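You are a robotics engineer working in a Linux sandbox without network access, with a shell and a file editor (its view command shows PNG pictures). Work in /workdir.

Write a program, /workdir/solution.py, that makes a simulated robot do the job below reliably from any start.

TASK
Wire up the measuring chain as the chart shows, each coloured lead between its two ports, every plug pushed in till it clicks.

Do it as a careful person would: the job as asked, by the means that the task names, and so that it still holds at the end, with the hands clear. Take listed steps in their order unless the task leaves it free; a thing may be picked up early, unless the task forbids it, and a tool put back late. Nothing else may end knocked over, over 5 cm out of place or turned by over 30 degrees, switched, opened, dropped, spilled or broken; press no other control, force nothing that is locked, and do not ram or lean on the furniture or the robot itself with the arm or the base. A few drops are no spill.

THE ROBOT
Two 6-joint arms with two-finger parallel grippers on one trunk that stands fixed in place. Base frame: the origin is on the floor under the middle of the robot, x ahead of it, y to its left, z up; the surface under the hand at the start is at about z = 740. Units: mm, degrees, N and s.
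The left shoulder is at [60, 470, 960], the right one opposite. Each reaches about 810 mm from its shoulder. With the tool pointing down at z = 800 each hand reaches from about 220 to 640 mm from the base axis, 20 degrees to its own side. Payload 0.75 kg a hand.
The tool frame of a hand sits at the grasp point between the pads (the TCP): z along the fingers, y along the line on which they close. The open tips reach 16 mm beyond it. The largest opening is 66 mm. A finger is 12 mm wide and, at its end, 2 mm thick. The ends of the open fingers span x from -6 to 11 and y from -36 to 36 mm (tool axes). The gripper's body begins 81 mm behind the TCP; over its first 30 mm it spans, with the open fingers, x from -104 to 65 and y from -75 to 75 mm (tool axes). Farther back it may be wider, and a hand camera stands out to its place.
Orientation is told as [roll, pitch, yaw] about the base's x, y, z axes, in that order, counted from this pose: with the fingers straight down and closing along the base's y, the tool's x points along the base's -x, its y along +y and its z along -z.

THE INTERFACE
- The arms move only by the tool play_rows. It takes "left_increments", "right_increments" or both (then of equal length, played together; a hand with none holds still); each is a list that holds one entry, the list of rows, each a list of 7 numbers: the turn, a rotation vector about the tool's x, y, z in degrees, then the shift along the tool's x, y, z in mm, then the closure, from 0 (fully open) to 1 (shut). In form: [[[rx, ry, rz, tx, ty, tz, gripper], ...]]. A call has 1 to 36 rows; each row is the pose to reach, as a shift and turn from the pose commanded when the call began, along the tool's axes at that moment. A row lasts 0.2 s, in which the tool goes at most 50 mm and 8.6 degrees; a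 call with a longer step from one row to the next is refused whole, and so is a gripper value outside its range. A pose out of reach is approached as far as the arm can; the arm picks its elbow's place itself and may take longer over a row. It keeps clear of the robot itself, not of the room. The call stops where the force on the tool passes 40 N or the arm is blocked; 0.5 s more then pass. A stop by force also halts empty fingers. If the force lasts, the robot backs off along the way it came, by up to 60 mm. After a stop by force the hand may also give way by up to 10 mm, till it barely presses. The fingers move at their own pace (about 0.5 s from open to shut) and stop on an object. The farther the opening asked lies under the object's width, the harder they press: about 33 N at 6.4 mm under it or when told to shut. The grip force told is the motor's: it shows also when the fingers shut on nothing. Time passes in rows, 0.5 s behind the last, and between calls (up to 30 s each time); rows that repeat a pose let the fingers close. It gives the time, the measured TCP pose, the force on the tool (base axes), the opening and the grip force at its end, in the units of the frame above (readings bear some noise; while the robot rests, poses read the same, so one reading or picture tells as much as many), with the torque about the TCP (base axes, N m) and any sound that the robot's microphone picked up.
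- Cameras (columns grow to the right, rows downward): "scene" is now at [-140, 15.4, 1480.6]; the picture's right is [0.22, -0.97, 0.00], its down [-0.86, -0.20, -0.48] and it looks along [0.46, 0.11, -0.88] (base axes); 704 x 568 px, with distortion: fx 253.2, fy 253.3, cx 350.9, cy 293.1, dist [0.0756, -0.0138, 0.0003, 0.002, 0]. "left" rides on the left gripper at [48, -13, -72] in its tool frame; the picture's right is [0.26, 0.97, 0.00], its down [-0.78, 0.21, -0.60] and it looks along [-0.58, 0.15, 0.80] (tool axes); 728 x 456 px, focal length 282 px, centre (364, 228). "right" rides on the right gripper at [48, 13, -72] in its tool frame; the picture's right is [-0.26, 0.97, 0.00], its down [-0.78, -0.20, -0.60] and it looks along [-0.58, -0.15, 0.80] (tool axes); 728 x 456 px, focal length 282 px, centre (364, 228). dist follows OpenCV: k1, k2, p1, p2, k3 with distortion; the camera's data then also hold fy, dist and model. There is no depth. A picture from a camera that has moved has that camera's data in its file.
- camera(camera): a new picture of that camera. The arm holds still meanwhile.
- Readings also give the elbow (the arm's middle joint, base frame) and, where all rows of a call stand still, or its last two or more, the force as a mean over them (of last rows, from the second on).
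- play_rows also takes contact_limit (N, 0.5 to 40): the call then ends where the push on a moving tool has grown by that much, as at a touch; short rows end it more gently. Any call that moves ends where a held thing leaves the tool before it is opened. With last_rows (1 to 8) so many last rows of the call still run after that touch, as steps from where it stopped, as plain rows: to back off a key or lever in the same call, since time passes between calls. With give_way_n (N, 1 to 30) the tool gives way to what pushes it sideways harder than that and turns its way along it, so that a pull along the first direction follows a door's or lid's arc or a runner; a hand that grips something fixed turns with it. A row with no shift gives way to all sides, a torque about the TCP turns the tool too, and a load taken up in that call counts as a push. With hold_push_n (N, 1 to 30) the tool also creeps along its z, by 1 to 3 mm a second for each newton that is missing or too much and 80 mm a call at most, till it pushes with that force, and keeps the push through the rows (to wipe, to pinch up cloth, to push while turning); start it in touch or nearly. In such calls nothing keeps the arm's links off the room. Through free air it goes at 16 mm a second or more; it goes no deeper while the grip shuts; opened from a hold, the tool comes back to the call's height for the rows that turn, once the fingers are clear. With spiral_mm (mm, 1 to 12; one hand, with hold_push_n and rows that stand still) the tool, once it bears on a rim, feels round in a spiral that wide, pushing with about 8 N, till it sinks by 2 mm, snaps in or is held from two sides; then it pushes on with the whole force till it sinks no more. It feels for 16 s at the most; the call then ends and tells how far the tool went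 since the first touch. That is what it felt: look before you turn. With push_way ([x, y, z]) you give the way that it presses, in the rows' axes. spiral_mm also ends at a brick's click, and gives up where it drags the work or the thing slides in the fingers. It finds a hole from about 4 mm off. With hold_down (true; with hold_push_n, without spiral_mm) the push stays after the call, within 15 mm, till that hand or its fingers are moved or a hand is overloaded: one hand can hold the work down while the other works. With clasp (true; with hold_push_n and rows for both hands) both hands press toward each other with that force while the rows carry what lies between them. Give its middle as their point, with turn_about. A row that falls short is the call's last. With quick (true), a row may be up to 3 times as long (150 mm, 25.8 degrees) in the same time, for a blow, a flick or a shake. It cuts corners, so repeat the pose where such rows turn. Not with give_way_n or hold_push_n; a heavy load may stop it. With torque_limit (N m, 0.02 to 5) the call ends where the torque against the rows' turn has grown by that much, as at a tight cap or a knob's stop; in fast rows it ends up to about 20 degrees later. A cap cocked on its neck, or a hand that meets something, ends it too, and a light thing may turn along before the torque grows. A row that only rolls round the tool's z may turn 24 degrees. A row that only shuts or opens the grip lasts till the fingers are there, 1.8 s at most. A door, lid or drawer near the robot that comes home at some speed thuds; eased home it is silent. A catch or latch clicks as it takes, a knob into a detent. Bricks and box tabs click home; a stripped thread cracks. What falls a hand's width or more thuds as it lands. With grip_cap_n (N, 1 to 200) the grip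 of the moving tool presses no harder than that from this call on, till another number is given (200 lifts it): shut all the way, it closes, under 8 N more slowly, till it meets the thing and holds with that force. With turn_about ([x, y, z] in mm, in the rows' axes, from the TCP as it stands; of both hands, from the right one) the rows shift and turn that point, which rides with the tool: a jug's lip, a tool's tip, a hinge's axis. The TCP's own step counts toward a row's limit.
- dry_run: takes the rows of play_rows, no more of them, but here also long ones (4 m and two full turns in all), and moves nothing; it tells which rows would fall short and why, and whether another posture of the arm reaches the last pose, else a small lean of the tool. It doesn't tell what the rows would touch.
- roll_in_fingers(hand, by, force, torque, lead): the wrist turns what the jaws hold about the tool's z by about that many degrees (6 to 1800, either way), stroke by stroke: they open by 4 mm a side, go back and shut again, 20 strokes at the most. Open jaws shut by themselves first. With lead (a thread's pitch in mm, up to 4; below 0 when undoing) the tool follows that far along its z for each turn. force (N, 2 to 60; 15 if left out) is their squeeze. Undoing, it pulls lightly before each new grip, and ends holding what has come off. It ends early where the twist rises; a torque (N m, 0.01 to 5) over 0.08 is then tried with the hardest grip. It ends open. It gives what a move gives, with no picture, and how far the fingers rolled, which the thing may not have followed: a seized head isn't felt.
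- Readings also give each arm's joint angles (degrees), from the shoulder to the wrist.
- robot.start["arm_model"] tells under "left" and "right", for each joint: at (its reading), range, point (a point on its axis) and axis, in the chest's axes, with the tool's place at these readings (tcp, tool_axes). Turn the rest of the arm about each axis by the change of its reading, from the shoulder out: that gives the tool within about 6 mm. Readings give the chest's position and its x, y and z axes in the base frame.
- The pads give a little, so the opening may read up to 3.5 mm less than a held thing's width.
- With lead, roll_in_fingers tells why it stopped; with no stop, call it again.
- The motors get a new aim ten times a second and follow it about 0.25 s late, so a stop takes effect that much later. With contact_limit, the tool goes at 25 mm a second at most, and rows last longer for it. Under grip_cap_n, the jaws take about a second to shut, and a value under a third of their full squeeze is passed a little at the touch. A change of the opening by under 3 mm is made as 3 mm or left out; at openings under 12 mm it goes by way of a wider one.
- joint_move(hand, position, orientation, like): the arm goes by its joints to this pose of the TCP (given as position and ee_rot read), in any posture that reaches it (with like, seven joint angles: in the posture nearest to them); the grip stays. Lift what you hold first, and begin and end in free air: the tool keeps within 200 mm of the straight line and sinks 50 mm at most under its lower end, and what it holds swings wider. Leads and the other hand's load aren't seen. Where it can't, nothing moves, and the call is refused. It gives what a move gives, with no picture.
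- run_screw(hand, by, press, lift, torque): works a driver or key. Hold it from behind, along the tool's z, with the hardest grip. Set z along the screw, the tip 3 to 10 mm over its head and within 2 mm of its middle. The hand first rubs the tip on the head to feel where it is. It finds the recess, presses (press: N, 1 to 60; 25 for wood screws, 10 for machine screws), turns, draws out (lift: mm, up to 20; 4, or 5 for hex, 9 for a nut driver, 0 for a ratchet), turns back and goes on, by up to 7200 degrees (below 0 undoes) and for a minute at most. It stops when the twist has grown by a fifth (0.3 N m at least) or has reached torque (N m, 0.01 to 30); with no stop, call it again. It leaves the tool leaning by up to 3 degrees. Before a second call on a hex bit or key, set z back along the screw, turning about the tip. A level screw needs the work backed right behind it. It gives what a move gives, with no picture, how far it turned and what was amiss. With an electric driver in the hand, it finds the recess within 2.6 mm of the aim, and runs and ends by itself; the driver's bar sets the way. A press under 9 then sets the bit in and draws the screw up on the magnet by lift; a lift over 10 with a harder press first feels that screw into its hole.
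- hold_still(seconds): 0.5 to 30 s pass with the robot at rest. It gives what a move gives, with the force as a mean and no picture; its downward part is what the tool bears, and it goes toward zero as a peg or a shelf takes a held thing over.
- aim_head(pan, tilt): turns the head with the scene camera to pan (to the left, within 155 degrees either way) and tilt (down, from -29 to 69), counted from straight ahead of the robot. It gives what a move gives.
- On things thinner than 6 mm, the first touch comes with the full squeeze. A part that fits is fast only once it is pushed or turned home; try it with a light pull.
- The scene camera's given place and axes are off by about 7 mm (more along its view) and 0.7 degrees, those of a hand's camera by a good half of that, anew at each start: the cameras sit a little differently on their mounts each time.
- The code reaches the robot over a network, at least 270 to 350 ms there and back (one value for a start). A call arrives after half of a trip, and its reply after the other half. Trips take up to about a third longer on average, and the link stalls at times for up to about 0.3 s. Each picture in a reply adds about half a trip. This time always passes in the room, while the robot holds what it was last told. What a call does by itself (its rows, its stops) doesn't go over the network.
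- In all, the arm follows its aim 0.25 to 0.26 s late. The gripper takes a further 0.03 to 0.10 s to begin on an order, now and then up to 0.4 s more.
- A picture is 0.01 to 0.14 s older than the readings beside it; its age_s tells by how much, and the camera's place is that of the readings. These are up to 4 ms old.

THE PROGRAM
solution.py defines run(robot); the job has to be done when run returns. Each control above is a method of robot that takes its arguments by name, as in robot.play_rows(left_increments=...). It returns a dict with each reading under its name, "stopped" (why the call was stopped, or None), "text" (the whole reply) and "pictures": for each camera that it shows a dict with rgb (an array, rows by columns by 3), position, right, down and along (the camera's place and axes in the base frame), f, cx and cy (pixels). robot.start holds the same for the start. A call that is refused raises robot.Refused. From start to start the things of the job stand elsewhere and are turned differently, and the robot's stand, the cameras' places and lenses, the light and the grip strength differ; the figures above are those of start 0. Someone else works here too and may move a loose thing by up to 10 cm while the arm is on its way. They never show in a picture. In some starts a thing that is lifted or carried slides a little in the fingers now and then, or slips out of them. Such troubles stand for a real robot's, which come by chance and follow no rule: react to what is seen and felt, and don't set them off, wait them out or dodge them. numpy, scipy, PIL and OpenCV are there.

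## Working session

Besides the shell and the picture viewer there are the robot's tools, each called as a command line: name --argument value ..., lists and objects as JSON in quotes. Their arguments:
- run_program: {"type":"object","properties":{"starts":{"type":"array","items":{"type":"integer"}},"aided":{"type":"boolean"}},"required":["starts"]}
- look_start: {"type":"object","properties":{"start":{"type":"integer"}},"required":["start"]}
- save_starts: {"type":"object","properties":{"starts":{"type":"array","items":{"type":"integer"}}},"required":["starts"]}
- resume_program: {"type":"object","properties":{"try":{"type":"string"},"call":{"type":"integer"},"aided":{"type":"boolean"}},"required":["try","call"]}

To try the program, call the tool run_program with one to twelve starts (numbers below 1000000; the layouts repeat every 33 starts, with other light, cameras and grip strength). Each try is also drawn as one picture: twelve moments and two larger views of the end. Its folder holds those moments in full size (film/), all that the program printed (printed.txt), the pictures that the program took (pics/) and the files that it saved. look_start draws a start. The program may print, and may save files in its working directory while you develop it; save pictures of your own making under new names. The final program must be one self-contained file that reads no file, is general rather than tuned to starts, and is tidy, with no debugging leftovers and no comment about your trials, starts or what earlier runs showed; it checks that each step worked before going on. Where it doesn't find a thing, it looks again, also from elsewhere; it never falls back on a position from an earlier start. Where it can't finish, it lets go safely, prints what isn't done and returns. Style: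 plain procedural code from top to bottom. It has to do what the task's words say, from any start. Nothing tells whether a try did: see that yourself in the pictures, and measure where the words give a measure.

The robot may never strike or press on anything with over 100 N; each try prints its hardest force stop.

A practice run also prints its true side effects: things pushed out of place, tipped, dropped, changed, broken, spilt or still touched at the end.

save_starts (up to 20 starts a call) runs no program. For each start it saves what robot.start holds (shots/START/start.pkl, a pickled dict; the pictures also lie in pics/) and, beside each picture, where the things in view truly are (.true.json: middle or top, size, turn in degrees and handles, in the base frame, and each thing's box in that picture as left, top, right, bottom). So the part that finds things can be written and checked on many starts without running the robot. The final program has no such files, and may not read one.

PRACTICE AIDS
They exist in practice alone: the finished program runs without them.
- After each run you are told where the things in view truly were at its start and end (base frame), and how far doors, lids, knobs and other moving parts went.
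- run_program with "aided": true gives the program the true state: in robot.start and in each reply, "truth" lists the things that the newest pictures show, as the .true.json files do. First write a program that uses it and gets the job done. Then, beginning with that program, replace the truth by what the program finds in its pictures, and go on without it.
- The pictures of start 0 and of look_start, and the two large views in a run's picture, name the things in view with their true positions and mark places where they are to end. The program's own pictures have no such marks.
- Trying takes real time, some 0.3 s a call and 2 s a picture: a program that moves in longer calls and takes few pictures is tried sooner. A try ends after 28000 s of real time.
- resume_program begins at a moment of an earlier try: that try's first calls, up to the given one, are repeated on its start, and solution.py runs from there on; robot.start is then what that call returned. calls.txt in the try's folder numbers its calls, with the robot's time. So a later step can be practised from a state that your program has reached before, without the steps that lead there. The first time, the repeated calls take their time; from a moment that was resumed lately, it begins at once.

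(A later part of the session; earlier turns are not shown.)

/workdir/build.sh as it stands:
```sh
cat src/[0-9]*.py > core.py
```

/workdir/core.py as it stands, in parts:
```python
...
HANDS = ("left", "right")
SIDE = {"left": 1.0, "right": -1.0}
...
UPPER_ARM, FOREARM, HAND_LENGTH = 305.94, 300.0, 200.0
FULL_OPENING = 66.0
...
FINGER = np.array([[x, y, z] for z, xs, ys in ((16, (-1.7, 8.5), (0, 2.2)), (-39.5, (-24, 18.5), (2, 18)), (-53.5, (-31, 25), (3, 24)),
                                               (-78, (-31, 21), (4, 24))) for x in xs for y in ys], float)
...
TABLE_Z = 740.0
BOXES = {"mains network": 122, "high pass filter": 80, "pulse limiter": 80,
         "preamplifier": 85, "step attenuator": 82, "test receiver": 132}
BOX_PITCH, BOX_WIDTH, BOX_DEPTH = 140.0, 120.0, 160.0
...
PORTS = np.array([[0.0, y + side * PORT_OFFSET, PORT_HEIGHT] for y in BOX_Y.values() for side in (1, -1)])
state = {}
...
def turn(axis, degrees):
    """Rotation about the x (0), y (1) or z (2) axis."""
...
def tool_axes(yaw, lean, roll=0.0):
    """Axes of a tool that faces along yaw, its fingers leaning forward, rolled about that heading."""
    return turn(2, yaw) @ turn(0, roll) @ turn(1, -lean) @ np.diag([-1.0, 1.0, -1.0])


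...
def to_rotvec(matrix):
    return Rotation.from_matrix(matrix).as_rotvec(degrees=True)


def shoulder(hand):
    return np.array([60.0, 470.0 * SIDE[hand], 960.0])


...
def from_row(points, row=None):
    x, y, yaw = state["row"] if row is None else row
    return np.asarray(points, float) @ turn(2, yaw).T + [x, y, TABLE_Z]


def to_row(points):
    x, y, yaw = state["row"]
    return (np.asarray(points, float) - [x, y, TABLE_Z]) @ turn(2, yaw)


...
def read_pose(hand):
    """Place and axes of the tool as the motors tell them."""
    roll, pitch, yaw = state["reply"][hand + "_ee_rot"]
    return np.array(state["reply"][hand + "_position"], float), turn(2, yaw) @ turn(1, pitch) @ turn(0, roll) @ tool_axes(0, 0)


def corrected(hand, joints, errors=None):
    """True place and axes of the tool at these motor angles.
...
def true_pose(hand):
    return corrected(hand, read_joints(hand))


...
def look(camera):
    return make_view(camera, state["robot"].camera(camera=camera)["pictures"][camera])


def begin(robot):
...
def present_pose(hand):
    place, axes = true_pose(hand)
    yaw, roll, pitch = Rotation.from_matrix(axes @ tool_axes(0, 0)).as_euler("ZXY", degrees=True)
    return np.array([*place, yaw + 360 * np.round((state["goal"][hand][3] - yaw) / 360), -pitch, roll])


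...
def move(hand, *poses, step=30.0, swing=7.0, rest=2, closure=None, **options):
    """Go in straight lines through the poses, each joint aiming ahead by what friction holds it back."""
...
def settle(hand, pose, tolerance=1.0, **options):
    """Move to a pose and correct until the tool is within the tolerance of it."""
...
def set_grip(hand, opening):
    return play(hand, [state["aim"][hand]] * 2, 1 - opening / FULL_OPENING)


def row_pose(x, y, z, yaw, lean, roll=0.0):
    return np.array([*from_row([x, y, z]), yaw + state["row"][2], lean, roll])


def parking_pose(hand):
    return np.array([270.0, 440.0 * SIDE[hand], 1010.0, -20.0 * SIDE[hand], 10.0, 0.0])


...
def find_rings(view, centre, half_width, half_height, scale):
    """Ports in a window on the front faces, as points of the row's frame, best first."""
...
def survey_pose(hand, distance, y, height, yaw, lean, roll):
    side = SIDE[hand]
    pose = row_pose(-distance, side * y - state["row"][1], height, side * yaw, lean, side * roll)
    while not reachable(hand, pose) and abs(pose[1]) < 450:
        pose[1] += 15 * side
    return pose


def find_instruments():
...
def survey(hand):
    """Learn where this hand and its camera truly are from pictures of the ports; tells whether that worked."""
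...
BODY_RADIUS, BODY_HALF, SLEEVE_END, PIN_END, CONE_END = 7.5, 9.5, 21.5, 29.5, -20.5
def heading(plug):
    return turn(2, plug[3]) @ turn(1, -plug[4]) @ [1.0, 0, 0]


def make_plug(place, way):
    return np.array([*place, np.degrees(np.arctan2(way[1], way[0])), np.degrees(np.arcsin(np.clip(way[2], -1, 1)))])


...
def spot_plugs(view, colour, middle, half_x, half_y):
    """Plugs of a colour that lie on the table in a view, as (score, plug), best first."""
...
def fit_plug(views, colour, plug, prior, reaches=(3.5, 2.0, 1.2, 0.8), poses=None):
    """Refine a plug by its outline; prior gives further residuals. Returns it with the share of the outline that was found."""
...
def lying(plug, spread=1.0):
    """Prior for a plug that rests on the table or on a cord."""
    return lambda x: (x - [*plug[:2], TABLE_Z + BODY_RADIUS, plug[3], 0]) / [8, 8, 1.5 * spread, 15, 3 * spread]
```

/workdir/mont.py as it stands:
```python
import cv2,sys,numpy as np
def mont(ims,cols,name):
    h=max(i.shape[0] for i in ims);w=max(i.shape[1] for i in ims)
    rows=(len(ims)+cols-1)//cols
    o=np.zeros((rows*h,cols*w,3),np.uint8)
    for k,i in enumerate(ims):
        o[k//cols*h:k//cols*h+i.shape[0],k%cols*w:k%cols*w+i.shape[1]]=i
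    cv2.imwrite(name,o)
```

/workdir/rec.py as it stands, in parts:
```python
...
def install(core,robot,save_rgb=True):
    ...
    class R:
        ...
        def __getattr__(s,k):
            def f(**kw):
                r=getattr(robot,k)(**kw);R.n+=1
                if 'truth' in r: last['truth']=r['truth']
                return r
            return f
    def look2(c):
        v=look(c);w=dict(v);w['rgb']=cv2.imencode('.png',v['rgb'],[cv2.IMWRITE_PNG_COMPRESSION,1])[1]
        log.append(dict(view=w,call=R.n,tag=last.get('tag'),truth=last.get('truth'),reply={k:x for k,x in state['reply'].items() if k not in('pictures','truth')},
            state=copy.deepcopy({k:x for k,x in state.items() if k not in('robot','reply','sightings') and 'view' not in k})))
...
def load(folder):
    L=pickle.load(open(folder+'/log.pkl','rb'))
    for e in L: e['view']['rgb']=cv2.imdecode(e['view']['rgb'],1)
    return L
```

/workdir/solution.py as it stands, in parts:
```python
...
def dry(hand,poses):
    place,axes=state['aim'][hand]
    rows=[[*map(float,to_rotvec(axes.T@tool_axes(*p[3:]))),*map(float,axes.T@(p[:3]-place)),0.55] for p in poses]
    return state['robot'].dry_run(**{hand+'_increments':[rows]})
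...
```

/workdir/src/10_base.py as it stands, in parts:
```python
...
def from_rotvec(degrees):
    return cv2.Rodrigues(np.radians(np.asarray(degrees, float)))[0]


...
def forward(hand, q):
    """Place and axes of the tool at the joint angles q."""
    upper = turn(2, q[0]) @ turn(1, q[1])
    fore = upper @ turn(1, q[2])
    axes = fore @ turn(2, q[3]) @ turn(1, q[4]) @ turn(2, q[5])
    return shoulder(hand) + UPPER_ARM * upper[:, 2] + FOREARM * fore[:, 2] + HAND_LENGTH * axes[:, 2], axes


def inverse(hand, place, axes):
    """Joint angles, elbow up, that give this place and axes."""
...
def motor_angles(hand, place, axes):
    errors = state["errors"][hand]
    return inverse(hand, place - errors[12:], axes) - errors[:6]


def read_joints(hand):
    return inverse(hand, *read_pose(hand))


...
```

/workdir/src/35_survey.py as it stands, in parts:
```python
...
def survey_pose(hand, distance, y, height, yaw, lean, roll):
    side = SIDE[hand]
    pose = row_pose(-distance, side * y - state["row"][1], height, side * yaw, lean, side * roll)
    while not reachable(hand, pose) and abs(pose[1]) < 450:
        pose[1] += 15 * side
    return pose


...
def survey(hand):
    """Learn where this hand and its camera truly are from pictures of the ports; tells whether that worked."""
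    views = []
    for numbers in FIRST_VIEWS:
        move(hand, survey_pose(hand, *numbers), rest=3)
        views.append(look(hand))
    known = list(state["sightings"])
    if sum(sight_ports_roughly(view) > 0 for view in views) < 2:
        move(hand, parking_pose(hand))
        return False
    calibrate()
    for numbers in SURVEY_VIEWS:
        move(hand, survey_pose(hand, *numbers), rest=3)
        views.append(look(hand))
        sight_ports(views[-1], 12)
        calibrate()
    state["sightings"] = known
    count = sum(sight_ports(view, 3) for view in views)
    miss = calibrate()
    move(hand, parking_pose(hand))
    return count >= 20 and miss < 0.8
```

```bash
cd /workdir && python3 - <<'E'
import pickle,re
for h,P,t in pickle.load(open('runs/009_start0/dry.pkl','rb')):
    m=re.search(r'short: row ([\d, ]+)\((.*?);',t)
    if m:
        rows=[int(x) for x in m.group(1).split(',')];print(h,P[-1][1:].astype(int),'first bad x',P[rows[0]-1][0],len(rows),rows[0],m.group(2)[7:])
    else: print(h,P[-1][1:].astype(int),t)
E
cat runs/009_start0/calls.txt | head -5; python3 -c "
import pickle;s=pickle.load(open('shots/0/start.pkl','rb'));print(s['arm_model']['left'])"
```

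```text
left [340 757  90   0   0] first bad x 244.0 18 19  the arm would meet the robot's body
left [340 757  90  30   0] first bad x 244.0 18 19  the arm would meet the robot's body
left [340 757  90  30  15] first bad x 226.0 15 22  the arm would meet the robot's body
left [340 757  90  30 -15] first bad x 316.0 30 7 joint 6 at its end (1 is at the shoulder)
left [340 757  90  45   0] first bad x 244.0 18 19  the arm would meet the robot's body
left [340 757  60  30   0] first bad x 262.0 21 16  the arm would meet the robot's body
left [340 757 120  30   0] first bad x 220.0 14 23  the arm would meet the robot's body
left [340 757   0   0   0] first bad x 226.0 15 22  the arm would meet the robot's body
left [340 757   0  30   0] first bad x 268.0 22 15  the arm would meet the robot's body
left [340 757   0 -30   0] first bad x 178.0 7 30  the arm would meet the robot's body
left [340 757 -90  30   0] first bad x 244.0 18 19  the arm would meet the robot's body
left [340 757  90 -20   0] first bad x 244.0 18 19  the arm would meet the robot's body
left [340 800  90   0   0] first bad x 226.0 15 22  the arm would meet the robot's body
left [340 800  90  30   0] first bad x 226.0 15 22  the arm would meet the robot's body
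left [340 800   0   0   0] first bad x 190.0 9 28  the arm would meet the robot's body
left [340 860  90   0   0] every row is in reach
left [340 860  90  30   0] every row is in reach
left [340 860   0   0   0] first bad x 142.0 1 36  the arm would meet the robot's body
left [470 757  90   0   0] first bad x 244.0 18 19  the arm would meet the robot's body
left [470 757  90  30   0] first bad x 244.0 18 19  the arm would meet the robot's body
left [470 757  90  30  15] first bad x 226.0 15 22  the arm would meet the robot's body
left [470 757  90  30 -15] first bad x 340.0 34 3 joint 6 at its end (1 is at the shoulder)
left [470 757  90  45   0] first bad x 244.0 18 19  the arm would meet the robot's body
left [470 757  60  30   0] first bad x 262.0 21 16  the arm would meet the robot's body
left [470 757 120  30   0] first bad x 220.0 14 23  the arm would meet the robot's body
left [470 757   0   0   0] first bad x 232.0 16 21  the arm would meet the robot's body
left [470 757   0  30   0] first bad x 268.0 22 15  the arm would meet the robot's body
left [470 757   0 -30   0] first bad x 172.0 6 31  the arm would meet the robot's body
left [470 757 -90  30   0] first bad x 244.0 18 19  the arm would meet the robot's body
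left [470 757  90 -20   0] first bad x 244.0 18 19  the arm would meet the robot's body
left [180 757  90   0   0] first bad x 244.0 18 19  the arm would meet the robot's body
left [180 757  90  30   0] first bad x 244.0 18 19  the arm would meet the robot's body
left [180 757  90  30  15] first bad x 220.0 14 23  the arm would meet the robot's body
left [180 757  90  30 -15] first bad x 274.0 23 14  joint 6 at its end (1 is at the shoulder)
left [180 757  90  45   0] first bad x 244.0 18 19  the arm would meet the robot's body
left [180 757  60  30   0] first bad x 262.0 21 16  the arm would meet the robot's body
left [180 757 120  30   0] first bad x 262.0 21 16  joint 6 at its end (1 is at the shoulder)
left [180 757   0   0   0] first bad x 226.0 15 22  the arm would meet the robot's body
left [180 757   0  30   0] first bad x 268.0 22 15  the arm would meet the robot's body
left [180 757   0 -30   0] first bad x 178.0 7 30  the arm would meet the robot's body
left [180 757 -90  30   0] first bad x 244.0 18 19  the arm would meet the robot's body
left [180 757  90 -20   0] first bad x 244.0 18 19  the arm would meet the robot's body
right [-250  757   90    0    0] first bad x 244.0 18 19  the arm would meet the robot's body
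right [-250  757   90   30    0] first bad x 244.0 18 19  the arm would meet the robot's body
right [-250  757   90   30   15] first bad x 226.0 15 22  the arm would meet the robot's body
right [-250  757   90   30  -15] first bad x 334.0 33 4 joint 6 at its end (1 is at the shoulder)
right [-250  757   90   45    0] first bad x 244.0 18 19  the arm would meet the robot's body
right [-250  757   60   30    0] first bad x 262.0 21 16  the arm would meet the robot's body
right [-250  757  120   30    0] first bad x 220.0 14 23  the arm would meet the robot's body
right [-250  757    0    0    0] first bad x 226.0 15 22  the arm would meet the robot's body
right [-250  757    0   30    0] first bad x 262.0 21 16  the arm would meet the robot's body
right [-250  757    0  -30    0] first bad x 178.0 7 30  the arm would meet the robot's body
right [-250  757  -90   30    0] first bad x 244.0 18 19  the arm would meet the robot's body
right [-250  757   90  -20    0] first bad x 244.0 18 19  the arm would meet the robot's body
1 3.4 s play_rows
2 6.9 s play_rows
3 7.3 s dry_run
4 7.7 s dry_run
5 8.1 s dry_run
{'at': [51.1, 12.66, 0.0, 75.56, 0.06, 93.12, 50.85], 'range': [[-175.0, 175.0], [-104.0, 70.0], [0.0, 0.0], [2.0, 178.0], [-175.0, 175.0], [-105.0, 126.0], [-175.0, 175.0]], 'point': [[60.0, 470.0, -48.0], [60.0, 470.0, 0.0], [60.0, 470.0, 0.0], [137.8, 373.6, 279.7], [263.3, 218.0, 285.9], [326.1, 140.3, 289.0], [324.5, 142.1, 184.3]], 'axis': [[0.0, 0.0, -1.0], [0.7782, 0.628, 0.0], [0.0, 0.0, 0.0], [0.7782, 0.628, 0.0], [-0.6277, 0.7778, -0.0311], [0.7782, 0.628, -0.0011], [0.0155, -0.0175, 0.9997]], 'slides': [False, False, False, False, False, False, False], 'tcp': [323.1, 143.8, 89.3], 'tool_axes': [[-0.9999, 0.0035, 0.0148], [0.0037, 0.9998, 0.0174], [-0.0147, 0.0175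, -0.9997]]}
```

```bash
cd /workdir && cat > solution.py <<'E'
import sys; sys.path.insert(0,'/workdir')
import core,rec
from core import *
def grip_offset(lean):
    a=tool_axes(0,lean);tip=FINGER[:4]@a.T
    return np.array([tip[:,0].mean()-0.5,0,tip[:,2].min()+6.3])
def hold_pose(plug,lean,roll=0):
    off=turn(2,plug[3])@turn(0,roll)@grip_offset(lean)
    return np.array([*(plug[:3]-off),plug[3],lean,roll])
def extra():
    return [l for l in state['reply']['text'].split('\n') if not l.startswith(('right_','left_','chest','head','time','left joints','right joints'))]
def run(robot):
    robot,last,save=rec.install(vars(core),robot)
    begin(robot)
    for h in HANDS: move(h,parking_pose(h))
    print(find_instruments(),state['row'])
    h='left';col='green'
    print(survey(h),state['row'],state['errors'][h],state['reply']['time'])
    last['tag']='over'
    move(h,survey_pose(h,150,380,260,0,0,0));v=core.look(h)
    P=[]
    for sc,p in spot_plugs(v,col,from_row([-150,0,0]),150,560):
        q,ql=fit_plug([v],col,p,lying(p))
        if sc>.85 and ql>.85:P.append(q)
    print(P)
    plug=min(P,key=lambda p:p[0]);L=32
    g=hold_pose(plug,L);g[0]-=0
    last['tag']='pre'
    up=np.array([0,0,1.,0,0,0]);back=np.array([-1,0,0.,0,0,0])
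    move(h,g+160*up+40*back,g+45*up,closure=1-28/66);v=core.look(h)
    plug,ql=fit_plug([v],col,plug,lying(plug));print(plug,ql,extra())
    g=hold_pose(plug,L)
    print(settle(h,g+15*up,step=10),present_pose(h)-g,extra());v=core.look(h)
    print(fit_plug([v],col,plug,lying(plug)))
    print(move(h,g,step=4),present_pose(h)-g,state['reply']['left_force']);v=core.look(h)
    print(fit_plug([v],col,plug,lying(plug)))
    set_grip(h,0);print(extra(),state['reply']['left_width'],state['reply']['left_gripper_force']);v=core.look(h)
    plug,ql=fit_plug([v],col,plug,lying(plug));print(plug,ql,present_pose(h)-g)
    if state['reply']['left_width']<8: save();return
    p,a=true_pose(h);inh=(a.T@(plug[:3]-p),a.T@heading(plug));print('in hand',inh)
    def refit():
        v=core.look(h);p,a=true_pose(h)
        pl=make_plug(p+a@inh[0],a@inh[1]);q,ql=fit_plug([v],col,pl,lambda x:(x-pl)/[2,2,2,5,5])
        print('  refit',a.T@(q[:3]-p),a.T@heading(q),round(ql,2),state['reply'][h+'_width'],'tip',to_row(q[:3]+PIN_END*heading(q)));return v
    last['tag']='held'
    move(h,g+40*up,step=15);refit()
    port=PORTS[3]
    def at(d): # pin tip d before the face
        return hold_pose(make_plug(from_row(port-[PIN_END+d,0,0]),turn(2,state['row'][2])[:,0]),L)
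    print(move(h,g+70*up+30*back,at(50)+30*up,at(50)),present_pose(h)-at(50),extra());v=refit()
    print(settle(h,at(15),step=8),present_pose(h)-at(15));v=refit()
    print('ring',find_rings(v,port,15,15,3.0),port)
    for d in range(6,-50,-3):
        st=move(h,at(d),step=3)
        r=state['reply'];print(d,st,present_pose(h)-at(0),r[h+'_force'],r[h+'_width'],extra())
        if d%6==0: refit()
        if st or np.linalg.norm(r[h+'_force'])>33:break
    refit()
    move(h,present_pose(h));set_grip(h,28);core.look(h)
    move(h,at(20)+40*up);core.look(h)
    move(h,row_pose(-70,port[1]-60,70,50,30));core.look(h)
    core.look('scene')
    save()
    print('.'*3000)
E
```

```text
(no output)
```

run_program --starts '[0]' --aided true

```text
start 0: the program ran to its end; ended at 90 s after 44 calls; force stops 1, the hardest at 49 N; side effects: none; picture: runs/010_start0/film.png
truly, at the start (base frame, mm): red coaxial lead middle [231.0, 223.0, 743.0]; red coaxial plug middle [236.0, 349.0, 747.0], turned 98.0 degrees; yellow coaxial lead middle [303.0, -257.0, 743.0]; yellow coaxial plug middle [247.0, -156.0, 747.0], turned 48.0 degrees; yellow coaxial plug middle [290.0, -144.0, 747.0], turned -174.0 degrees; green coaxial lead middle [397.0, 210.0, 743.0]; green coaxial plug middle [374.0, 365.0, 747.0], turned 169.0 degrees; green coaxial plug middle [418.0, 367.0, 747.0], turned 83.0 degrees; blue coaxial lead middle [267.0, -16.0, 743.0]; blue coaxial plug middle [240.0, 95.0, 747.0], turned 129.0 degrees; blue coaxial plug middle [284.0, 97.0, 747.0], turned 152.0 degrees; white coaxial lead middle [399.0, -216.0, 743.0]; white coaxial plug middle [354.0, -99.0, 747.0], turned 160.0 degrees; white coaxial plug middle [390.0, -90.0,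 747.0], turned 35.0 degrees; wiring chart middle [685.0, 26.0, 898.0], turned -84.0 degrees
truly, at the end (base frame, mm): red coaxial lead middle [231.0, 223.0, 743.0]; red coaxial plug middle [236.0, 349.0, 747.0], turned 98.0 degrees; yellow coaxial lead middle [303.0, -257.0, 743.0]; yellow coaxial plug middle [247.0, -156.0, 747.0], turned 48.0 degrees; yellow coaxial plug middle [290.0, -144.0, 747.0], turned -174.0 degrees; green coaxial lead middle [397.0, 210.0, 743.0]; green coaxial plug middle [374.0, 365.0, 747.0], turned 163.0 degrees; green coaxial plug middle [418.0, 367.0, 747.0], turned 51.0 degrees; blue coaxial lead middle [267.0, -16.0, 743.0]; blue coaxial plug middle [240.0, 95.0, 747.0], turned 129.0 degrees; blue coaxial plug middle [284.0, 97.0, 747.0], turned 152.0 degrees; white coaxial lead middle [399.0, -216.0, 743.0]; white coaxial plug middle [354.0, -99.0, 747.0], turned 160.0 degrees; white coaxial plug middle [390.0, -90.0, 747.0], turned 35.0 degrees; wiring chart middle [685.0, 26.0, 898.0], turned -84.0 degrees; filament spool middle [330.0, -880.0, 961.0], turned -180.0 degrees
True [435.5  22.5   0. ]
True [442.62  25.     0.51] [-0.9   0.61  0.11  4.44  0.86  2.39  1.97  0.13 -3.49 -0.23 -0.08  0.01 -0.44 -0.16  1.03] 67.8
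[array([368.66, 365.25, 747.15,  92.15,   0.77])]
[368.79 364.45 745.12  89.67  -3.43] 1.0 []
None [-29.71 -84.49   0.68 -28.93  -1.    -3.18] []
(array([369.47, 364.88, 745.02,  88.79,  -2.81]), 1.0)
stopped in row 3 (left hand): the force on the tool passed its limit at 49 N (the readings are from after the stop); the commanded pose is now the measured one [-30.37 -84.28   0.76 -28.6   -0.52  -2.9 ] [-2.0, -0.9, 4.9]
(array([369.52, 366.14, 744.82,  89.93,  -2.9 ]), 1.0)
['stops so far: 1, the hardest at 49 N'] 0.0 23.3
[368.79 364.45 747.5   89.67   0.  ] 0.0 [-29.64 -85.35   0.43 -28.8   -0.69  -3.26]
```

```bash
cd /workdir && cut -c1-250 runs/010_start0/printed.txt
```

```text
True [435.5  22.5   0. ]
True [442.62  25.     0.51] [-0.9   0.61  0.11  4.44  0.86  2.39  1.97  0.13 -3.49 -0.23 -0.08  0.01 -0.44 -0.16  1.03] 67.8
[array([368.66, 365.25, 747.15,  92.15,   0.77])]
[368.79 364.45 745.12  89.67  -3.43] 1.0 []
None [-29.71 -84.49   0.68 -28.93  -1.    -3.18] []
(array([369.47, 364.88, 745.02,  88.79,  -2.81]), 1.0)
stopped in row 3 (left hand): the force on the tool passed its limit at 49 N (the readings are from after the stop); the commanded pose is now the measured one [-30.37 -84.28   0.76 -28.6   -0.52  -2.9 ] [-2.0, -0.9, 4.9]
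(array([369.52, 366.14, 744.82,  89.93,  -2.9 ]), 1.0)
['stops so far: 1, the hardest at 49 N'] 0.0 23.3
[368.79 364.45 747.5   89.67   0.  ] 0.0 [-29.64 -85.35   0.43 -28.8   -0.69  -3.26]
```

```bash
cd /workdir && python3 - <<'E'
import rec
L=rec.load('runs/010_start0')
for e in L[15:17]:
    print(e['call'],e['tag'],e['reply']['stopped']);print('\n'.join(l for l in e['reply']['text'].split('\n') if not l.startswith(('right','chest','head'))));print(e['state']['goal']['left'])
E
tail -12 runs/010_start0/calls.txt
```

```text
35 pre None
time: 77.4
left_position: [330.7, 273.8, 775.7]
left_ee_rot: [-4.4, -26.7, 71.6]
left_force: [-3.3, 3.1, 3.4]
left_mean force: [-3.9, 3.42, 2.1]
left_wrist_torque: [0.09, 0.02, 0.02]
left_width: 28.1
left_gripper_force: 0.1
left_joint angles: [50.5, 26.7, 0.0, 118.8, -33.0, 50.4, 145.9]
left_elbow: [180.1, 325.0, 1200.8]
left joints allow a turn about the tool's z of: [320.0, -30.0]
[368.8515686  360.16214495 803.92600606  92.14857447  32.
   0.        ]
40 pre None
time: 84.9
left_position: [334.1, 273.6, 755.4]
left_ee_rot: [-5.0, -27.7, 69.8]
left_force: [-9.9, 8.4, 20.5]
left_mean force: [-10.99, 8.06, 20.82]
left_wrist_torque: [0.2, 0.47, -0.19]
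left_width: 29.6
left_gripper_force: 5.0
left_joint angles: [50.8, 30.4, 0.0, 118.6, -36.7, 47.6, 148.4]
left_elbow: [187.8, 312.8, 1189.1]
left joints allow a turn about the tool's z of: [320.0, -20.0]
[368.76501509 359.35611354 771.89171622  89.66689945  32.
   0.        ]
33 70.6 s camera
34 77.4 s play_rows
35 77.9 s camera
36 80.3 s play_rows
37 81.8 s play_rows
38 83.4 s play_rows
39 84.9 s play_rows
40 85.4 s camera
41 87.0 s play_rows
42 87.5 s camera
43 89.2 s play_rows
44 89.5 s camera
```

```bash
cd /workdir && python3 - <<'E'
import rec
from core import *
np.set_printoptions(suppress=True,linewidth=190,precision=1)
L=rec.load('runs/010_start0')
for e in L[:16]:
    state.update(e['state']);state['reply']=e['reply']
    p,a=read_pose('left');ap,aa=state['aim']['left']
    print(e['call'],state['goal']['left'],ap-p,to_rotvec(a.T@aa),[l for l in e['reply']['text'].split('\n') if 'reach' in l or 'stop' in l])
E
```

```text
4 [ 270.  440. 1010.  -20.   10.    0.] [0.  1.6 0.8] [-0.8  0.4  0.1] []
6 [285.5 300.  870.  -10.   50.    0. ] [-2.3  2.9 -3.7] [-0.4  0.7  0.7] []
8 [295.5 200.  910.   10.   35.    0. ] [-0.3 -3.9 -0.7] [-0.   0.3  0.6] []
10 [285.5 120.  850.  -10.   50.    0. ] [-2.8 -3.1 -2.6] [0.3 0.4 0. ] []
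12 [293.3 123.5 820.  -59.4  15.   20. ] [-1.6 -3.6 -2.1] [0.4 0.  0.7] []
14 [322.1  98.5 850.  -29.3   0.   20. ] [ 1.8 -0.  -1.4] [ 0.2 -0.  -0.7] []
16 [375.9  99.1 850.  -14.2  45.    0. ] [-4.3  2.5 -6.4] [-0.4  0.5  0.6] []
18 [371.6 124.4 805.   45.5  15.  -20. ] [-1.6  4.6 -5.3] [-0.6 -0.1 -0.4] []
20 [290.9 198.7 910.   60.5  45.   20. ] [-1.6 -1.2 -2.3] [ 0.1 -0.4  0.7] []
22 [320.6 224.  880.   45.5   0.    0. ] [0.4 2.2 1.5] [ 0.1  0.1 -0.1] []
24 [375.2 274.4 850.   30.5  45.   20. ] [-3.1  3.  -4.6] [-0.6 -0.2  0.7] []
26 [369.9 299.4 805.  -29.5  15.   20. ] [-2.4  5.2 -4.9] [-0.4  1.   0.3] []
28 [320.1 273.9 880.  -29.5  45.  -20. ] [-19.5  -1.2  30.7] [ 12.8 -11.8 -10.9] ["left hand out of reach, approached as far as the arm can: row 7 (row 7: the arm can't take that pose from this posture; short by 5.0 mm and 3.0 degrees)"]
30 [374.3 374.4 880.    0.5  30.    0. ] [28.9 88.2 27.1] [-16.9   0.7 -23.9] ["left hand out of reach, approached as far as the arm can: row 1 (row 1: the arm can't take that pose from this posture; short by 10.0 mm and 3.0 degrees)"]
33 [ 289.5  378.7 1000.     0.5    0.     0. ] [30.7 33.6 35.2] [ -2.6   1.  -29. ] []
35 [368.9 360.2 803.9  92.1  32.    0. ] [35.1 81.1 24.4] [-16.6  -2.9 -24. ] []
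```

```bash
cd /workdir && cat > src/20_motion.py <<'E'
# ---------------------------------------------------------------- moving
# A pose is [x, y, z, yaw, lean, roll] of the true tool.

LAG_RISING = np.array([0.28, 0.36, 0.45, 0.0, 0.0, 0.0])
LAG_FALLING = np.array([-0.24, -0.70, -0.32, 0.0, 0.0, 0.0])
JOINT_LOW = np.array([-150.0, -88.0, 16.0, -160.0, 16.0, -171.0])
JOINT_HIGH = np.array([150.0, 79.0, 163.0, 160.0, 122.0, 171.0])


def pose_joints(hand, pose):
    return motor_angles(hand, pose[:3], tool_axes(*pose[3:]))


def present_pose(hand):
    place, axes = true_pose(hand)
    yaw, roll, pitch = Rotation.from_matrix(axes @ tool_axes(0, 0)).as_euler("ZXY", degrees=True)
    return np.array([*place, yaw + 360 * np.round((state["goal"][hand][3] - yaw) / 360), -pitch, roll])


def reachable(hand, pose, spare=0.0):
    q = pose_joints(hand, pose)
    return bool(np.all(q > JOINT_LOW + spare) and np.all(q < JOINT_HIGH - spare))


def play(hand, aims, closure=None, **options):
    """Send motor poses as rows; returns why the robot did not play them all, or None."""
    robot = state["robot"]
    if closure is not None:
        state["closure"][hand] = closure
    for first in range(0, len(aims), 36):
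        place, axes = state["aim"][hand]
        part = aims[first:first + 36]
        rows = [[*map(float, to_rotvec(axes.T @ a)), *map(float, axes.T @ (p - place)), float(state["closure"][hand])] for p, a in part]
        reply = state["reply"] = robot.play_rows(**{hand + "_increments": [rows]}, **options)
        state["aim"][hand] = part[-1]
        short = "out of reach" in reply["text"]
        if short or reply["stopped"]:
            state["aim"][hand] = read_pose(hand)
            if not reply["stopped"]:
                state["reply"] = robot.joint_move(hand=hand, position=reply[hand + "_position"], orientation=reply[hand + "_ee_rot"],
                                                  like=reply[hand + "_joint angles"])
            state["goal"][hand] = present_pose(hand)
            return reply["stopped"] or "out of reach"
    return None


def straight_path(hand, poses, step, swing):
    """Joint angles along straight lines through the poses."""
    path = []
    for a, b in zip(poses, poses[1:]):
        count = int(np.ceil(max(np.linalg.norm(b[:3] - a[:3]) / step, np.sum(np.abs(b[3:] - a[3:])) / swing, 1)))
        path += [pose_joints(hand, a + (b - a) * k / count) for k in range(1, count + 1)]
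    return path


def joint_path(hand, poses, step, swing):
    """Joint angles that change evenly from pose to pose."""
    path = []
    for a, b in zip(poses, poses[1:]):
        start, end = pose_joints(hand, a), pose_joints(hand, b)
        count = int(np.ceil(max(np.linalg.norm(b[:3] - a[:3]) / step, np.max(np.abs(end - start)) / swing, 1)))
        path += [start + (end - start) * k / count for k in range(1, count + 1)]
    return path


def follow(hand, path, rest=2, closure=None, **options):
    """Go along joint angles, each joint aiming ahead by what friction holds it back."""
    follower = read_joints(hand)
    lag = np.clip(inverse(hand, *state["aim"][hand]) - follower, 1.6 * LAG_FALLING, 1.6 * LAG_RISING)
    aims, last = [], state["aim"][hand]
    for joints in path:
        lag = np.where(joints - follower > 0.06, np.maximum(lag, LAG_RISING), np.where(joints - follower < -0.06, np.minimum(lag, LAG_FALLING), lag))
        follower = np.where(np.abs(joints - follower) > 0.06, joints, follower)
        place, axes = forward(hand, joints + lag)
        rotvec = to_rotvec(last[1].T @ axes)
        count = int(np.ceil(max(np.linalg.norm(place - last[0]) / 48, np.linalg.norm(rotvec) / 8.3, 1)))
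        aims += [(last[0] + (place - last[0]) * k / count, last[1] @ from_rotvec(rotvec * k / count)) for k in range(1, count + 1)]
        last = aims[-1]
    return play(hand, aims + [last] * rest, closure, **options)


def move(hand, *poses, step=30.0, swing=7.0, route=straight_path, **options):
    poses = [state["goal"][hand]] + [np.array(pose, float) for pose in poses]
    state["goal"][hand] = poses[-1]
    return follow(hand, route(hand, poses, step, swing), **options)


def settle(hand, pose, tolerance=1.0, **options):
    """Move to a pose and correct until the tool is within the tolerance of it."""
    for _ in range(4):
        stopped = move(hand, pose, **options)
        if stopped or np.linalg.norm(true_pose(hand)[0] - pose[:3]) < tolerance:
            return stopped
    return None


def set_grip(hand, opening):
    return play(hand, [state["aim"][hand]] * 2, 1 - opening / FULL_OPENING)


def row_pose(x, y, z, yaw, lean, roll=0.0):
    return np.array([*from_row([x, y, z]), yaw + state["row"][2], lean, roll])


def parking_pose(hand):
    return np.array([270.0, 440.0 * SIDE[hand], 1010.0, -20.0 * SIDE[hand], 10.0, 0.0])


E
sed -i 's/move(hand, survey_pose(hand, \*numbers), rest=3)/move(hand, survey_pose(hand, *numbers), route=joint_path, rest=3)/; s/move(hand, parking_pose(hand))/move(hand, parking_pose(hand), route=joint_path)/; s/while not reachable(hand, pose) and/while not reachable(hand, pose, 4) and/' src/35_survey.py
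sh build.sh
python3 - <<'E'
s=open('rec.py').read()
s=s.replace("""                if 'truth' in r: last['truth']=r['truth']
""","""                if 'truth' in r: last['truth']=r['truth']
                if k not in('camera','dry_run'):
                    x=[l for l in r['text'].split('\\n') if not l.startswith(('right_','left_','chest','head','time','left joints','right joints','stops so far'))]
                    if x or k=='joint_move': print('   #',R.n,k,x)
""")
open('rec.py','w').write(s)
s=open('solution.py').read()
s=s.replace("move(h,survey_pose(h,150,380,260,0,0,0));","move(h,survey_pose(h,150,380,260,0,0,0),route=joint_path);")
s=s.replace("    print(move(h,g,step=4)","    assert np.linalg.norm(present_pose(h)-g)<25\n    print(move(h,g,step=4)")
open('solution.py','w').write(s)
E
```

```text
(no output)
```

run_program --starts '[0]' --aided true

```text
start 0: the program crashed; ended at 89 s after 37 calls; force stops 1, the hardest at 40 N; side effects: none; picture: runs/011_start0/film.png
truly, at the start (base frame, mm): red coaxial lead middle [231.0, 223.0, 743.0]; red coaxial plug middle [236.0, 349.0, 747.0], turned 98.0 degrees; yellow coaxial lead middle [303.0, -257.0, 743.0]; yellow coaxial plug middle [247.0, -156.0, 747.0], turned 48.0 degrees; yellow coaxial plug middle [290.0, -144.0, 747.0], turned -174.0 degrees; green coaxial lead middle [397.0, 210.0, 743.0]; green coaxial plug middle [374.0, 365.0, 747.0], turned 169.0 degrees; green coaxial plug middle [418.0, 367.0, 747.0], turned 83.0 degrees; blue coaxial lead middle [267.0, -16.0, 743.0]; blue coaxial plug middle [240.0, 95.0, 747.0], turned 129.0 degrees; blue coaxial plug middle [284.0, 97.0, 747.0], turned 152.0 degrees; white coaxial lead middle [399.0, -216.0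, 743.0]; white coaxial plug middle [354.0, -99.0, 747.0], turned 160.0 degrees; white coaxial plug middle [390.0, -90.0, 747.0], turned 35.0 degrees; wiring chart middle [685.0, 26.0, 898.0], turned -84.0 degrees
truly, at the end (base frame, mm): red coaxial lead middle [231.0, 223.0, 743.0]; red coaxial plug middle [193.0, 343.0, 747.0], turned 33.0 degrees; red coaxial plug middle [236.0, 349.0, 747.0], turned 98.0 degrees; yellow coaxial lead middle [303.0, -257.0, 743.0]; yellow coaxial plug middle [247.0, -156.0, 747.0], turned 48.0 degrees; yellow coaxial plug middle [290.0, -144.0, 747.0], turned -174.0 degrees; green coaxial lead middle [397.0, 210.0, 743.0]; green coaxial plug middle [374.0, 365.0, 747.0], turned 169.0 degrees; green coaxial plug middle [418.0, 367.0, 747.0], turned 83.0 degrees; blue coaxial lead middle [267.0, -16.0, 743.0]; blue coaxial plug middle [240.0, 95.0, 747.0], turned 129.0 degrees; blue coaxial plug middle [284.0, 97.0, 747.0], turned 152.0 degrees; white coaxial lead middle [399.0, -216.0, 743.0]; white coaxial plug middle [354.0, -99.0, 747.0], turned 160.0 degrees; white coaxial plug middle [390.0, -90.0, 747.0], turned 35.0 degrees; filament spool middle [330.0, -880.0, 961.0], turned -180.0 degrees
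True [435.5  22.5   0. ]
True [442.46  25.3    0.63] [-0.96  0.55  0.19  4.32  0.89  2.32  1.39 -0.12 -3.45 -0.24 -0.02  0.01 -0.44 -0.17  1.08] 75.6
[array([411.12, 366.34, 747.31,  91.12,   1.09]), array([367.61, 364.65, 747.12,  92.28,   1.48])]
[367.58 365.25 744.24  92.68  -4.27] 1.0 []
   # 36 play_rows ['stopped in row 6 (left hand): the force on the tool passed its limit at 40 N (the readings are from after the stop); the commanded pose is now the measured one']
stopped in row 6 (left hand): the force on the tool passed its limit at 40 N (the readings are from after the stop); the commanded pose is now the measured one [ 3.83 -8.64 35.22  1.74 -0.89 -2.7 ] ['stops so far: 1, the hardest at 40 N', 'stopped in row 6 (left hand): the force on the tool passed its limit at 40 N (the readings are from after the stop); the commanded pose is now the measured one']
(array([368.16, 364.84, 744.81,  92.95,  -4.95]), 1.0)
Traceback (most recent call last):
  File "solution.py", line 35, in run
    assert np.linalg.norm(present_pose(h)-g)<25
           ^^^^^^^^^^^^^^^^^^^^^^^^^^^^^^^^^^^^
AssertionError
```

```bash
cd /workdir && cut -c1-250 runs/011_start0/printed.txt
```

```text
True [435.5  22.5   0. ]
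True [442.46  25.3    0.63] [-0.96  0.55  0.19  4.32  0.89  2.32  1.39 -0.12 -3.45 -0.24 -0.02  0.01 -0.44 -0.17  1.08] 75.6
[array([411.12, 366.34, 747.31,  91.12,   1.09]), array([367.61, 364.65, 747.12,  92.28,   1.48])]
[367.58 365.25 744.24  92.68  -4.27] 1.0 []
   # 36 play_rows ['stopped in row 6 (left hand): the force on the tool passed its limit at 40 N (the readings are from after the stop); the commanded pose is now the measured one']
stopped in row 6 (left hand): the force on the tool passed its limit at 40 N (the readings are from after the stop); the commanded pose is now the measured one [ 3.83 -8.64 35.22  1.74 -0.89 -2.7 ] ['stops so far: 1, the hardest at 40 N', 'stopped in
(array([368.16, 364.84, 744.81,  92.95,  -4.95]), 1.0)
Traceback (most recent call last):
  File "solution.py", line 35, in run
    assert np.linalg.norm(present_pose(h)-g)<25
           ^^^^^^^^^^^^^^^^^^^^^^^^^^^^^^^^^^^^
AssertionError
```

```bash
cd /workdir && cat > src/15_room.py <<'E'
# ---------------------------------------------------------------- keeping clear

def frame_points(corners, spacing=14.0):
    """Points along the edges of a solid with eight corners, ordered as nested loops over its three axes."""
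    edges = [(i, i | bit) for i in range(8) for bit in (1, 2, 4) if not i & bit]
    return np.concatenate([np.linspace(corners[i], corners[j], int(np.linalg.norm(corners[i] - corners[j]) / spacing) + 2) for i, j in edges])


def block_points(xs, ys, zs):
    return frame_points(np.array([[x, y, z] for x in xs for y in ys for z in zs], float))


FINGER_POINTS = np.concatenate([frame_points(FINGER[i:i + 8], 10.0) for i in (0, 4, 8)])
PALM_POINTS = np.concatenate([block_points((-31, 21), (-76, 76), (-110, -78)), block_points((-104, -30), (-22, 22), (-125, -84)),
                              block_points((-124, -60), (-22, 22), (-142, -100)), block_points((20, 65), (-26, 26), (-104, -76)),
                              block_points((-38, 38), (-42, 42), (-215, -110))])
STAND_EDGE, STAND_TOP = 160.0, 834.0


def finger_points(opening):
    points = FINGER_POINTS + [0, opening / 2, 0]
    return np.concatenate([points, points * [1, -1, 1]])


def room_distance(points):
    """Distance of each point from the instruments, the chart and the robot's stand."""
    local = to_row(points)
    number = np.clip(np.round(2.5 - local[..., 1] / BOX_PITCH), 0, 5).astype(int)
    distance = np.hypot(np.maximum(points[..., 0] - STAND_EDGE, 0), np.maximum(points[..., 2] - STAND_TOP, 0))
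    for index in (number, np.maximum(number - 1, 0), np.minimum(number + 1, 5)):
        gaps = [-local[..., 0], np.abs(local[..., 1] - (2.5 - index) * BOX_PITCH) - BOX_WIDTH / 2, local[..., 2] - np.array(list(BOXES.values()))[index]]
        distance = np.minimum(distance, np.linalg.norm(np.maximum(gaps, 0), axis=0))
    return np.minimum(distance, 190 - local[..., 0])


def clearance(hand, joints, opening):
    """Least distance of the hand and the forearm from the fixed things; the fingers may come down to the table."""
    place, axes = corrected(hand, joints)
    palm = PALM_POINTS @ axes.T + place
    fingers = finger_points(opening) @ axes.T + place
    elbow = shoulder(hand) + UPPER_ARM * (turn(2, joints[0]) @ turn(1, joints[1]))[:, 2]
    forearm = np.linspace(place - HAND_LENGTH * axes[:, 2], elbow, 8)
    place, axes = forward(hand, joints)
    believed = np.concatenate([PALM_POINTS, finger_points(FULL_OPENING)]) @ axes.T + place
    guard = np.maximum(believed[:, 0] - STAND_EDGE, believed[:, 2] - STAND_TOP).min() - 10
    return min(room_distance(np.concatenate([palm, fingers])).min(), palm[:, 2].min() - TABLE_Z - 20, room_distance(forearm).min() - 45, guard)


E
sh build.sh
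cat > t5.py <<'E'
import pickle,types,re,time
from core import *
st=pickle.load(open('shots/0/start.pkl','rb'));begin(types.SimpleNamespace(start=st));state['row']=np.array([600,0,0.])
for h,P,t in pickle.load(open('runs/009_start0/dry.pkl','rb')):
    m=re.search(r'short: row ([\d, ]+)\((.*?);',t)
    if m and 'body' in t and P[-1][1]==340:
        rows=[int(x) for x in m.group(1).split(',')];t=time.time();print(P[-1][1:].astype(int),P[rows[0]-1][0],[round(clearance(h,pose_joints(h,P[rows[0]-k]),30),1) for k in(1,2)],round(time.time()-t,4))
E
python3 t5.py
```

```text
[340 757  90   0   0] 244.0 [np.float64(-2.0), np.float64(4.0)] 0.0019
[340 757  90  30   0] 244.0 [np.float64(-2.0), np.float64(4.0)] 0.001
[340 757  90  30  15] 226.0 [np.float64(-2.6), np.float64(3.4)] 0.001
[340 757  90  45   0] 244.0 [np.float64(-2.0), np.float64(4.0)] 0.0009
[340 757  60  30   0] 262.0 [np.float64(-7.7), np.float64(-2.2)] 0.0009
[340 757 120  30   0] 220.0 [np.float64(-4.1), np.float64(-3.7)] 0.0008
[340 757   0   0   0] 226.0 [np.float64(-9.0), np.float64(-3.0)] 0.0008
[340 757   0  30   0] 268.0 [np.float64(-10.3), np.float64(-4.3)] 0.0008
[340 757   0 -30   0] 178.0 [np.float64(-7.4), np.float64(-1.4)] 0.0008
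[340 757 -90  30   0] 244.0 [np.float64(-2.0), np.float64(4.0)] 0.0008
[340 757  90 -20   0] 244.0 [np.float64(-2.0), np.float64(4.0)] 0.0008
[340 800  90   0   0] 226.0 [np.float64(2.5), np.float64(8.0)] 0.0008
[340 800  90  30   0] 226.0 [np.float64(-1.0), np.float64(5.0)] 0.0009
[340 800   0   0   0] 190.0 [np.float64(1.5), np.float64(4.3)] 0.0009
[340 860   0   0   0] 142.0 [np.float64(0.0), np.float64(0.0)] 0.0009
```

```bash
cd /workdir && python3 - <<'E'
s=open('solution.py').read()
s=s.replace("col='green'","col='blue'").replace("survey_pose(h,150,380,260,0,0,0)","survey_pose(h,150,120,260,0,0,0)").replace("plug=min(P","plug=max(P").replace("PORTS[3]","PORTS[6]")
s=s.replace("move(h,g+160*up+40*back,g+45*up,closure=1-28/66)","print(clearance(h,pose_joints(h,g),28),pose_joints(h,g));assert clearance(h,pose_joints(h,g),28)>3 and reachable(h,g)\n    move(h,g+160*up,g+45*up,closure=1-28/66,route=joint_path)")
s=s.replace("g+70*up+30*back","g+70*up").replace(",extra())",")").replace("print(extra(),","print(")
s=s.replace("move(h,row_pose(-70,port[1]-60,70,50,30))","move(h,row_pose(-70,port[1]+60,70,-40,30),route=joint_path)")
open('solution.py','w').write(s)
E
```

```text
(no output)
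```

run_program --starts '[0]' --aided true

```text
start 0: the program ran to its end; ended at 160 s after 88 calls; force stops 0; side effects: none; picture: runs/012_start0/film.png
truly, at the start (base frame, mm): red coaxial lead middle [231.0, 223.0, 743.0]; red coaxial plug middle [236.0, 349.0, 747.0], turned 98.0 degrees; yellow coaxial lead middle [303.0, -257.0, 743.0]; yellow coaxial plug middle [247.0, -156.0, 747.0], turned 48.0 degrees; yellow coaxial plug middle [290.0, -144.0, 747.0], turned -174.0 degrees; green coaxial lead middle [397.0, 210.0, 743.0]; green coaxial plug middle [374.0, 365.0, 747.0], turned 169.0 degrees; green coaxial plug middle [418.0, 367.0, 747.0], turned 83.0 degrees; blue coaxial lead middle [267.0, -16.0, 743.0]; blue coaxial plug middle [240.0, 95.0, 747.0], turned 129.0 degrees; blue coaxial plug middle [284.0, 97.0, 747.0], turned 152.0 degrees; white coaxial lead middle [399.0, -216.0, 743.0]; white coaxial plug middle [354.0, -99.0, 747.0], turned 160.0 degrees; white coaxial plug middle [390.0, -90.0, 747.0], turned 35.0 degrees; wiring chart middle [685.0, 26.0, 898.0], turned -84.0 degrees
truly, at the end (base frame, mm): red coaxial lead middle [231.0, 223.0, 743.0]; red coaxial plug middle [236.0, 349.0, 747.0], turned 98.0 degrees; yellow coaxial lead middle [303.0, -257.0, 743.0]; yellow coaxial plug middle [247.0, -156.0, 747.0], turned 48.0 degrees; yellow coaxial plug middle [290.0, -144.0, 747.0], turned -174.0 degrees; green coaxial lead middle [397.0, 210.0, 743.0]; green coaxial plug middle [374.0, 365.0, 747.0], turned 169.0 degrees; green coaxial plug middle [418.0, 367.0, 747.0], turned 83.0 degrees; blue coaxial lead middle [278.0, -41.0, 746.0]; blue coaxial plug middle [240.0, 98.0, 748.0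], turned 176.0 degrees; blue coaxial plug middle [424.0, -23.0, 774.0], turned -40.0 degrees; white coaxial lead middle [399.0, -216.0, 743.0]; white coaxial plug middle [354.0, -99.0, 747.0], turned 160.0 degrees; white coaxial plug middle [390.0, -90.0, 747.0], turned 35.0 degrees; wiring chart middle [685.0, 26.0, 898.0], turned -84.0 degrees; filament spool middle [330.0, -880.0, 961.0], turned -180.0 degrees
..............................................................................................................................................................................................................................................................................................................................................................................................................................................................................................................................................................................................................................................................................................................................................................................................................................................................................................................................................................................................................................................................................................................................................................................................................................................................................................................................................................................................................................................................................................................................................................................................................................................................................................................................................................................................................................................................................................................................................................................................................................................................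.....................................................................................................................................................................................................................................................................................................................................................................................................................................................................................................................................
```

```bash
cd /workdir && cut -c1-250 runs/012_start0/printed.txt
```

```text
True [435.5  22.5   0. ]
True [442.57  25.21   0.62] [-0.95  0.58  0.13  4.36  0.92  2.32  1.44  0.06 -3.65 -0.21  0.02  0.01 -0.44 -0.17  0.92] 77.7
[array([280.89,  94.8 , 747.  ,  92.95,   0.99])]
28.784925611173662 [ -64.     65.67   54.91    7.14   87.89 -163.57]
[280.79  96.24 744.83  94.06  -3.97] 1.0
None [-0.23  1.28 15.12 -0.05  0.48  0.09]
(array([280.87,  97.05, 744.83,  93.58,  -2.14]), 1.0)
None [ 0.31 -0.55  0.9  -0.13  0.37 -0.05] [-5.3, 9.6, 4.1]
(array([280.73,  96.96, 745.32,  93.68,  -1.19]), 0.9696969696969697)
13.3 32.6
[279.61  97.24 744.65  93.19   1.21] 0.48484848484848486 [-0.59 -1.64  0.87 -0.13  0.27 -0.06]
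in hand (array([ 0.28,  0.43, 14.99]), array([-0.86, -0.01,  0.52]))
  refit [-1.49  1.06 18.05] [-0.89 -0.01  0.46] 0.48 13.3 tip [-163.54  108.19   40.96]
None [ 1.06  0.31 -0.46 -0.02  0.06  0.19]
  refit [-0.6  -0.2  16.02] [-0.82 -0.03  0.57] 0.39 13.3 tip [-45.06 -39.74  36.74]
None [-1.15  2.11 -3.57 -0.1  -0.09  0.85]
  refit [-1.18  0.3  17.26] [-0.88 -0.04  0.48] 0.48 13.3 tip [-11.17 -37.54  35.83]
ring [array([  0.  , -38.69,  40.47])] [  0. -39.  40.]
6 None [-5.77  1.37 -1.51  0.5  -0.05  0.28] [-5.3, 8.9, 1.3] 13.3
  refit [-0.44  0.6  16.6 ] [-0.91 -0.04  0.42] 0.42 13.3 tip [ -1.93 -37.65  39.95]
3 None [-1.92 -0.08  1.14  0.34  0.05  0.15] [-5.9, 9.3, 1.0] 13.3
0 None [-0.7   2.49 -4.26  0.39 -0.31  0.75] [-4.8, 7.7, 2.0] 13.3
  refit [-0.43  0.65 16.49] [-0.91 -0.03  0.42] 0.48 13.3 tip [  3.04 -36.41  37.28]
-3 None [ 0.98  0.07 -0.16  0.39 -0.37  0.32] [-5.3, 8.0, -1.5] 13.3
-6 None [ 1.74 -0.96 -0.65  0.23 -0.17  0.25] [-7.2, 7.7, 5.4] 13.3
  refit [ 1.4  -0.03 12.19] [-0.82  0.01  0.57] 0.33 13.3 tip [  1.83 -39.42  38.62]
-9 None [ 1.63 -0.77 -1.35  0.23 -0.17  0.25] [-12.8, 14.5, 5.2] 13.3
-12 None [ 2.16 -1.16 -4.57  0.21 -0.51  0.68] [-13.9, 17.0, 4.9] 13.7
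  refit [ 1.46 -0.03 11.89] [-0.87  0.03  0.48] 0.39 13.7 tip [  1.98 -39.21  37.61]
-15 None [ 2.21 -1.23 -4.52  0.2  -0.93  0.93] [-16.1, 18.1, 4.7] 13.7
-18 None [ 2.92 -1.26 -7.64  0.16 -1.16  1.19] [-16.0, 18.7, 4.0] 13.7
  refit [ 0.7   0.04 13.08] [-0.93  0.03  0.37] 0.48 13.7 tip [  3.53 -39.23  37.21]
-21 None [ 3.38 -1.71 -7.18  0.47 -1.95  1.24] [-9.7, 3.3, 1.3] 13.7
-24 None [ 3.38 -1.47 -7.23  0.23 -2.18  1.34] [-18.6, 21.5, -0.5] 13.7
  refit [ 0.38  0.34 13.76] [-0.95  0.03  0.32] 0.48 13.7 tip [  4.19 -38.93  38.22]
-27 None [  5.61  -0.99 -12.43   0.1   -2.11   1.53] [-17.3, 19.2, 3.3] 13.7
-30 None [  5.96  -1.03 -12.5    0.34  -2.61   1.69] [-18.6, 19.0, -2.7] 13.7
  refit [ 1.93 -0.29  9.51] [-0.86  0.07  0.51] 0.36 13.7 tip [  3.75 -37.82  29.5 ]
-33 None [  6.16  -1.   -12.53   0.09  -2.73   1.79] [-22.0, 22.1, -3.0] 13.7
-36 None [ 10.88  -0.55 -18.05   0.35  -2.75   1.89] [-22.1, 22.7, 1.1] 14.0
  refit [ 3.7  -0.44  8.53] [-0.89  0.08  0.45] 0.48 14.0 tip [  6.58 -37.21  25.65]
-39 None [ 11.3   -0.31 -18.26   0.1   -2.88   2.17] [-21.9, 23.2, -1.8] 13.7
-42 None [ 11.35  -0.33 -17.94   0.24  -3.49   2.33] [-24.0, 26.2, -4.6] 13.7
  refit [ 3.73 -0.28  8.71] [-0.89  0.09  0.45] 0.52 13.7 tip [  6.99 -36.55  25.36]
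  refit [ 3.82 -0.29  8.34] [-0.88  0.1   0.46] 0.52 13.7 tip [  6.73 -36.46  25.41]
..........................................................................................................................................................................................................................................................
```

```bash
cd /workdir && python3 - <<'E'
import rec,cv2,numpy as np
from mont import mont
L=rec.load('runs/012_start0')
ims=[]
for k in list(range(15,24))+[24,26,30,31,32,33]:
    e=L[k];v=e['view'];im=(255*(v['rgb'][...,::-1]/255.)**0.7).astype(np.uint8)
    im=cv2.resize(im[60:330,270:520],None,fx=1.3,fy=1.3,interpolation=cv2.INTER_CUBIC)[::-1,::-1].copy();cv2.putText(im,f"{k} {e['call']}",(5,20),0,.6,(0,255,255),1);ims.append(im)
    print(k,[ (t['centre'],t['tilt']) for t in e['truth'] if t['name']=='blue coaxial plug' and t['centre'][0]>250])
mont(ims,5,'v/a.png')
E
```

```text
15 [([284.0, 97.0, 747.0], 90)]
16 [([284.0, 97.0, 747.0], 90)]
17 [([284.0, 97.0, 747.0], 90)]
18 [([283.0, 96.0, 747.0], 90)]
19 [([283.0, 98.0, 783.0], 90)]
20 [([372.0, -19.0, 782.0], 90)]
21 [([404.0, -17.0, 779.0], 90)]
22 [([415.0, -18.0, 781.0], 90)]
23 [([420.0, -16.0, 778.0], 90)]
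24 [([422.0, -20.0, 782.0], 90)]
26 [([422.0, -20.0, 777.0], 102)]
30 [([428.0, -20.0, 768.0], 128)]
31 [([428.0, -20.0, 768.0], 128)]
32 [([425.0, -22.0, 772.0], 118)]
33 [([424.0, -23.0, 774.0], 111)]
```

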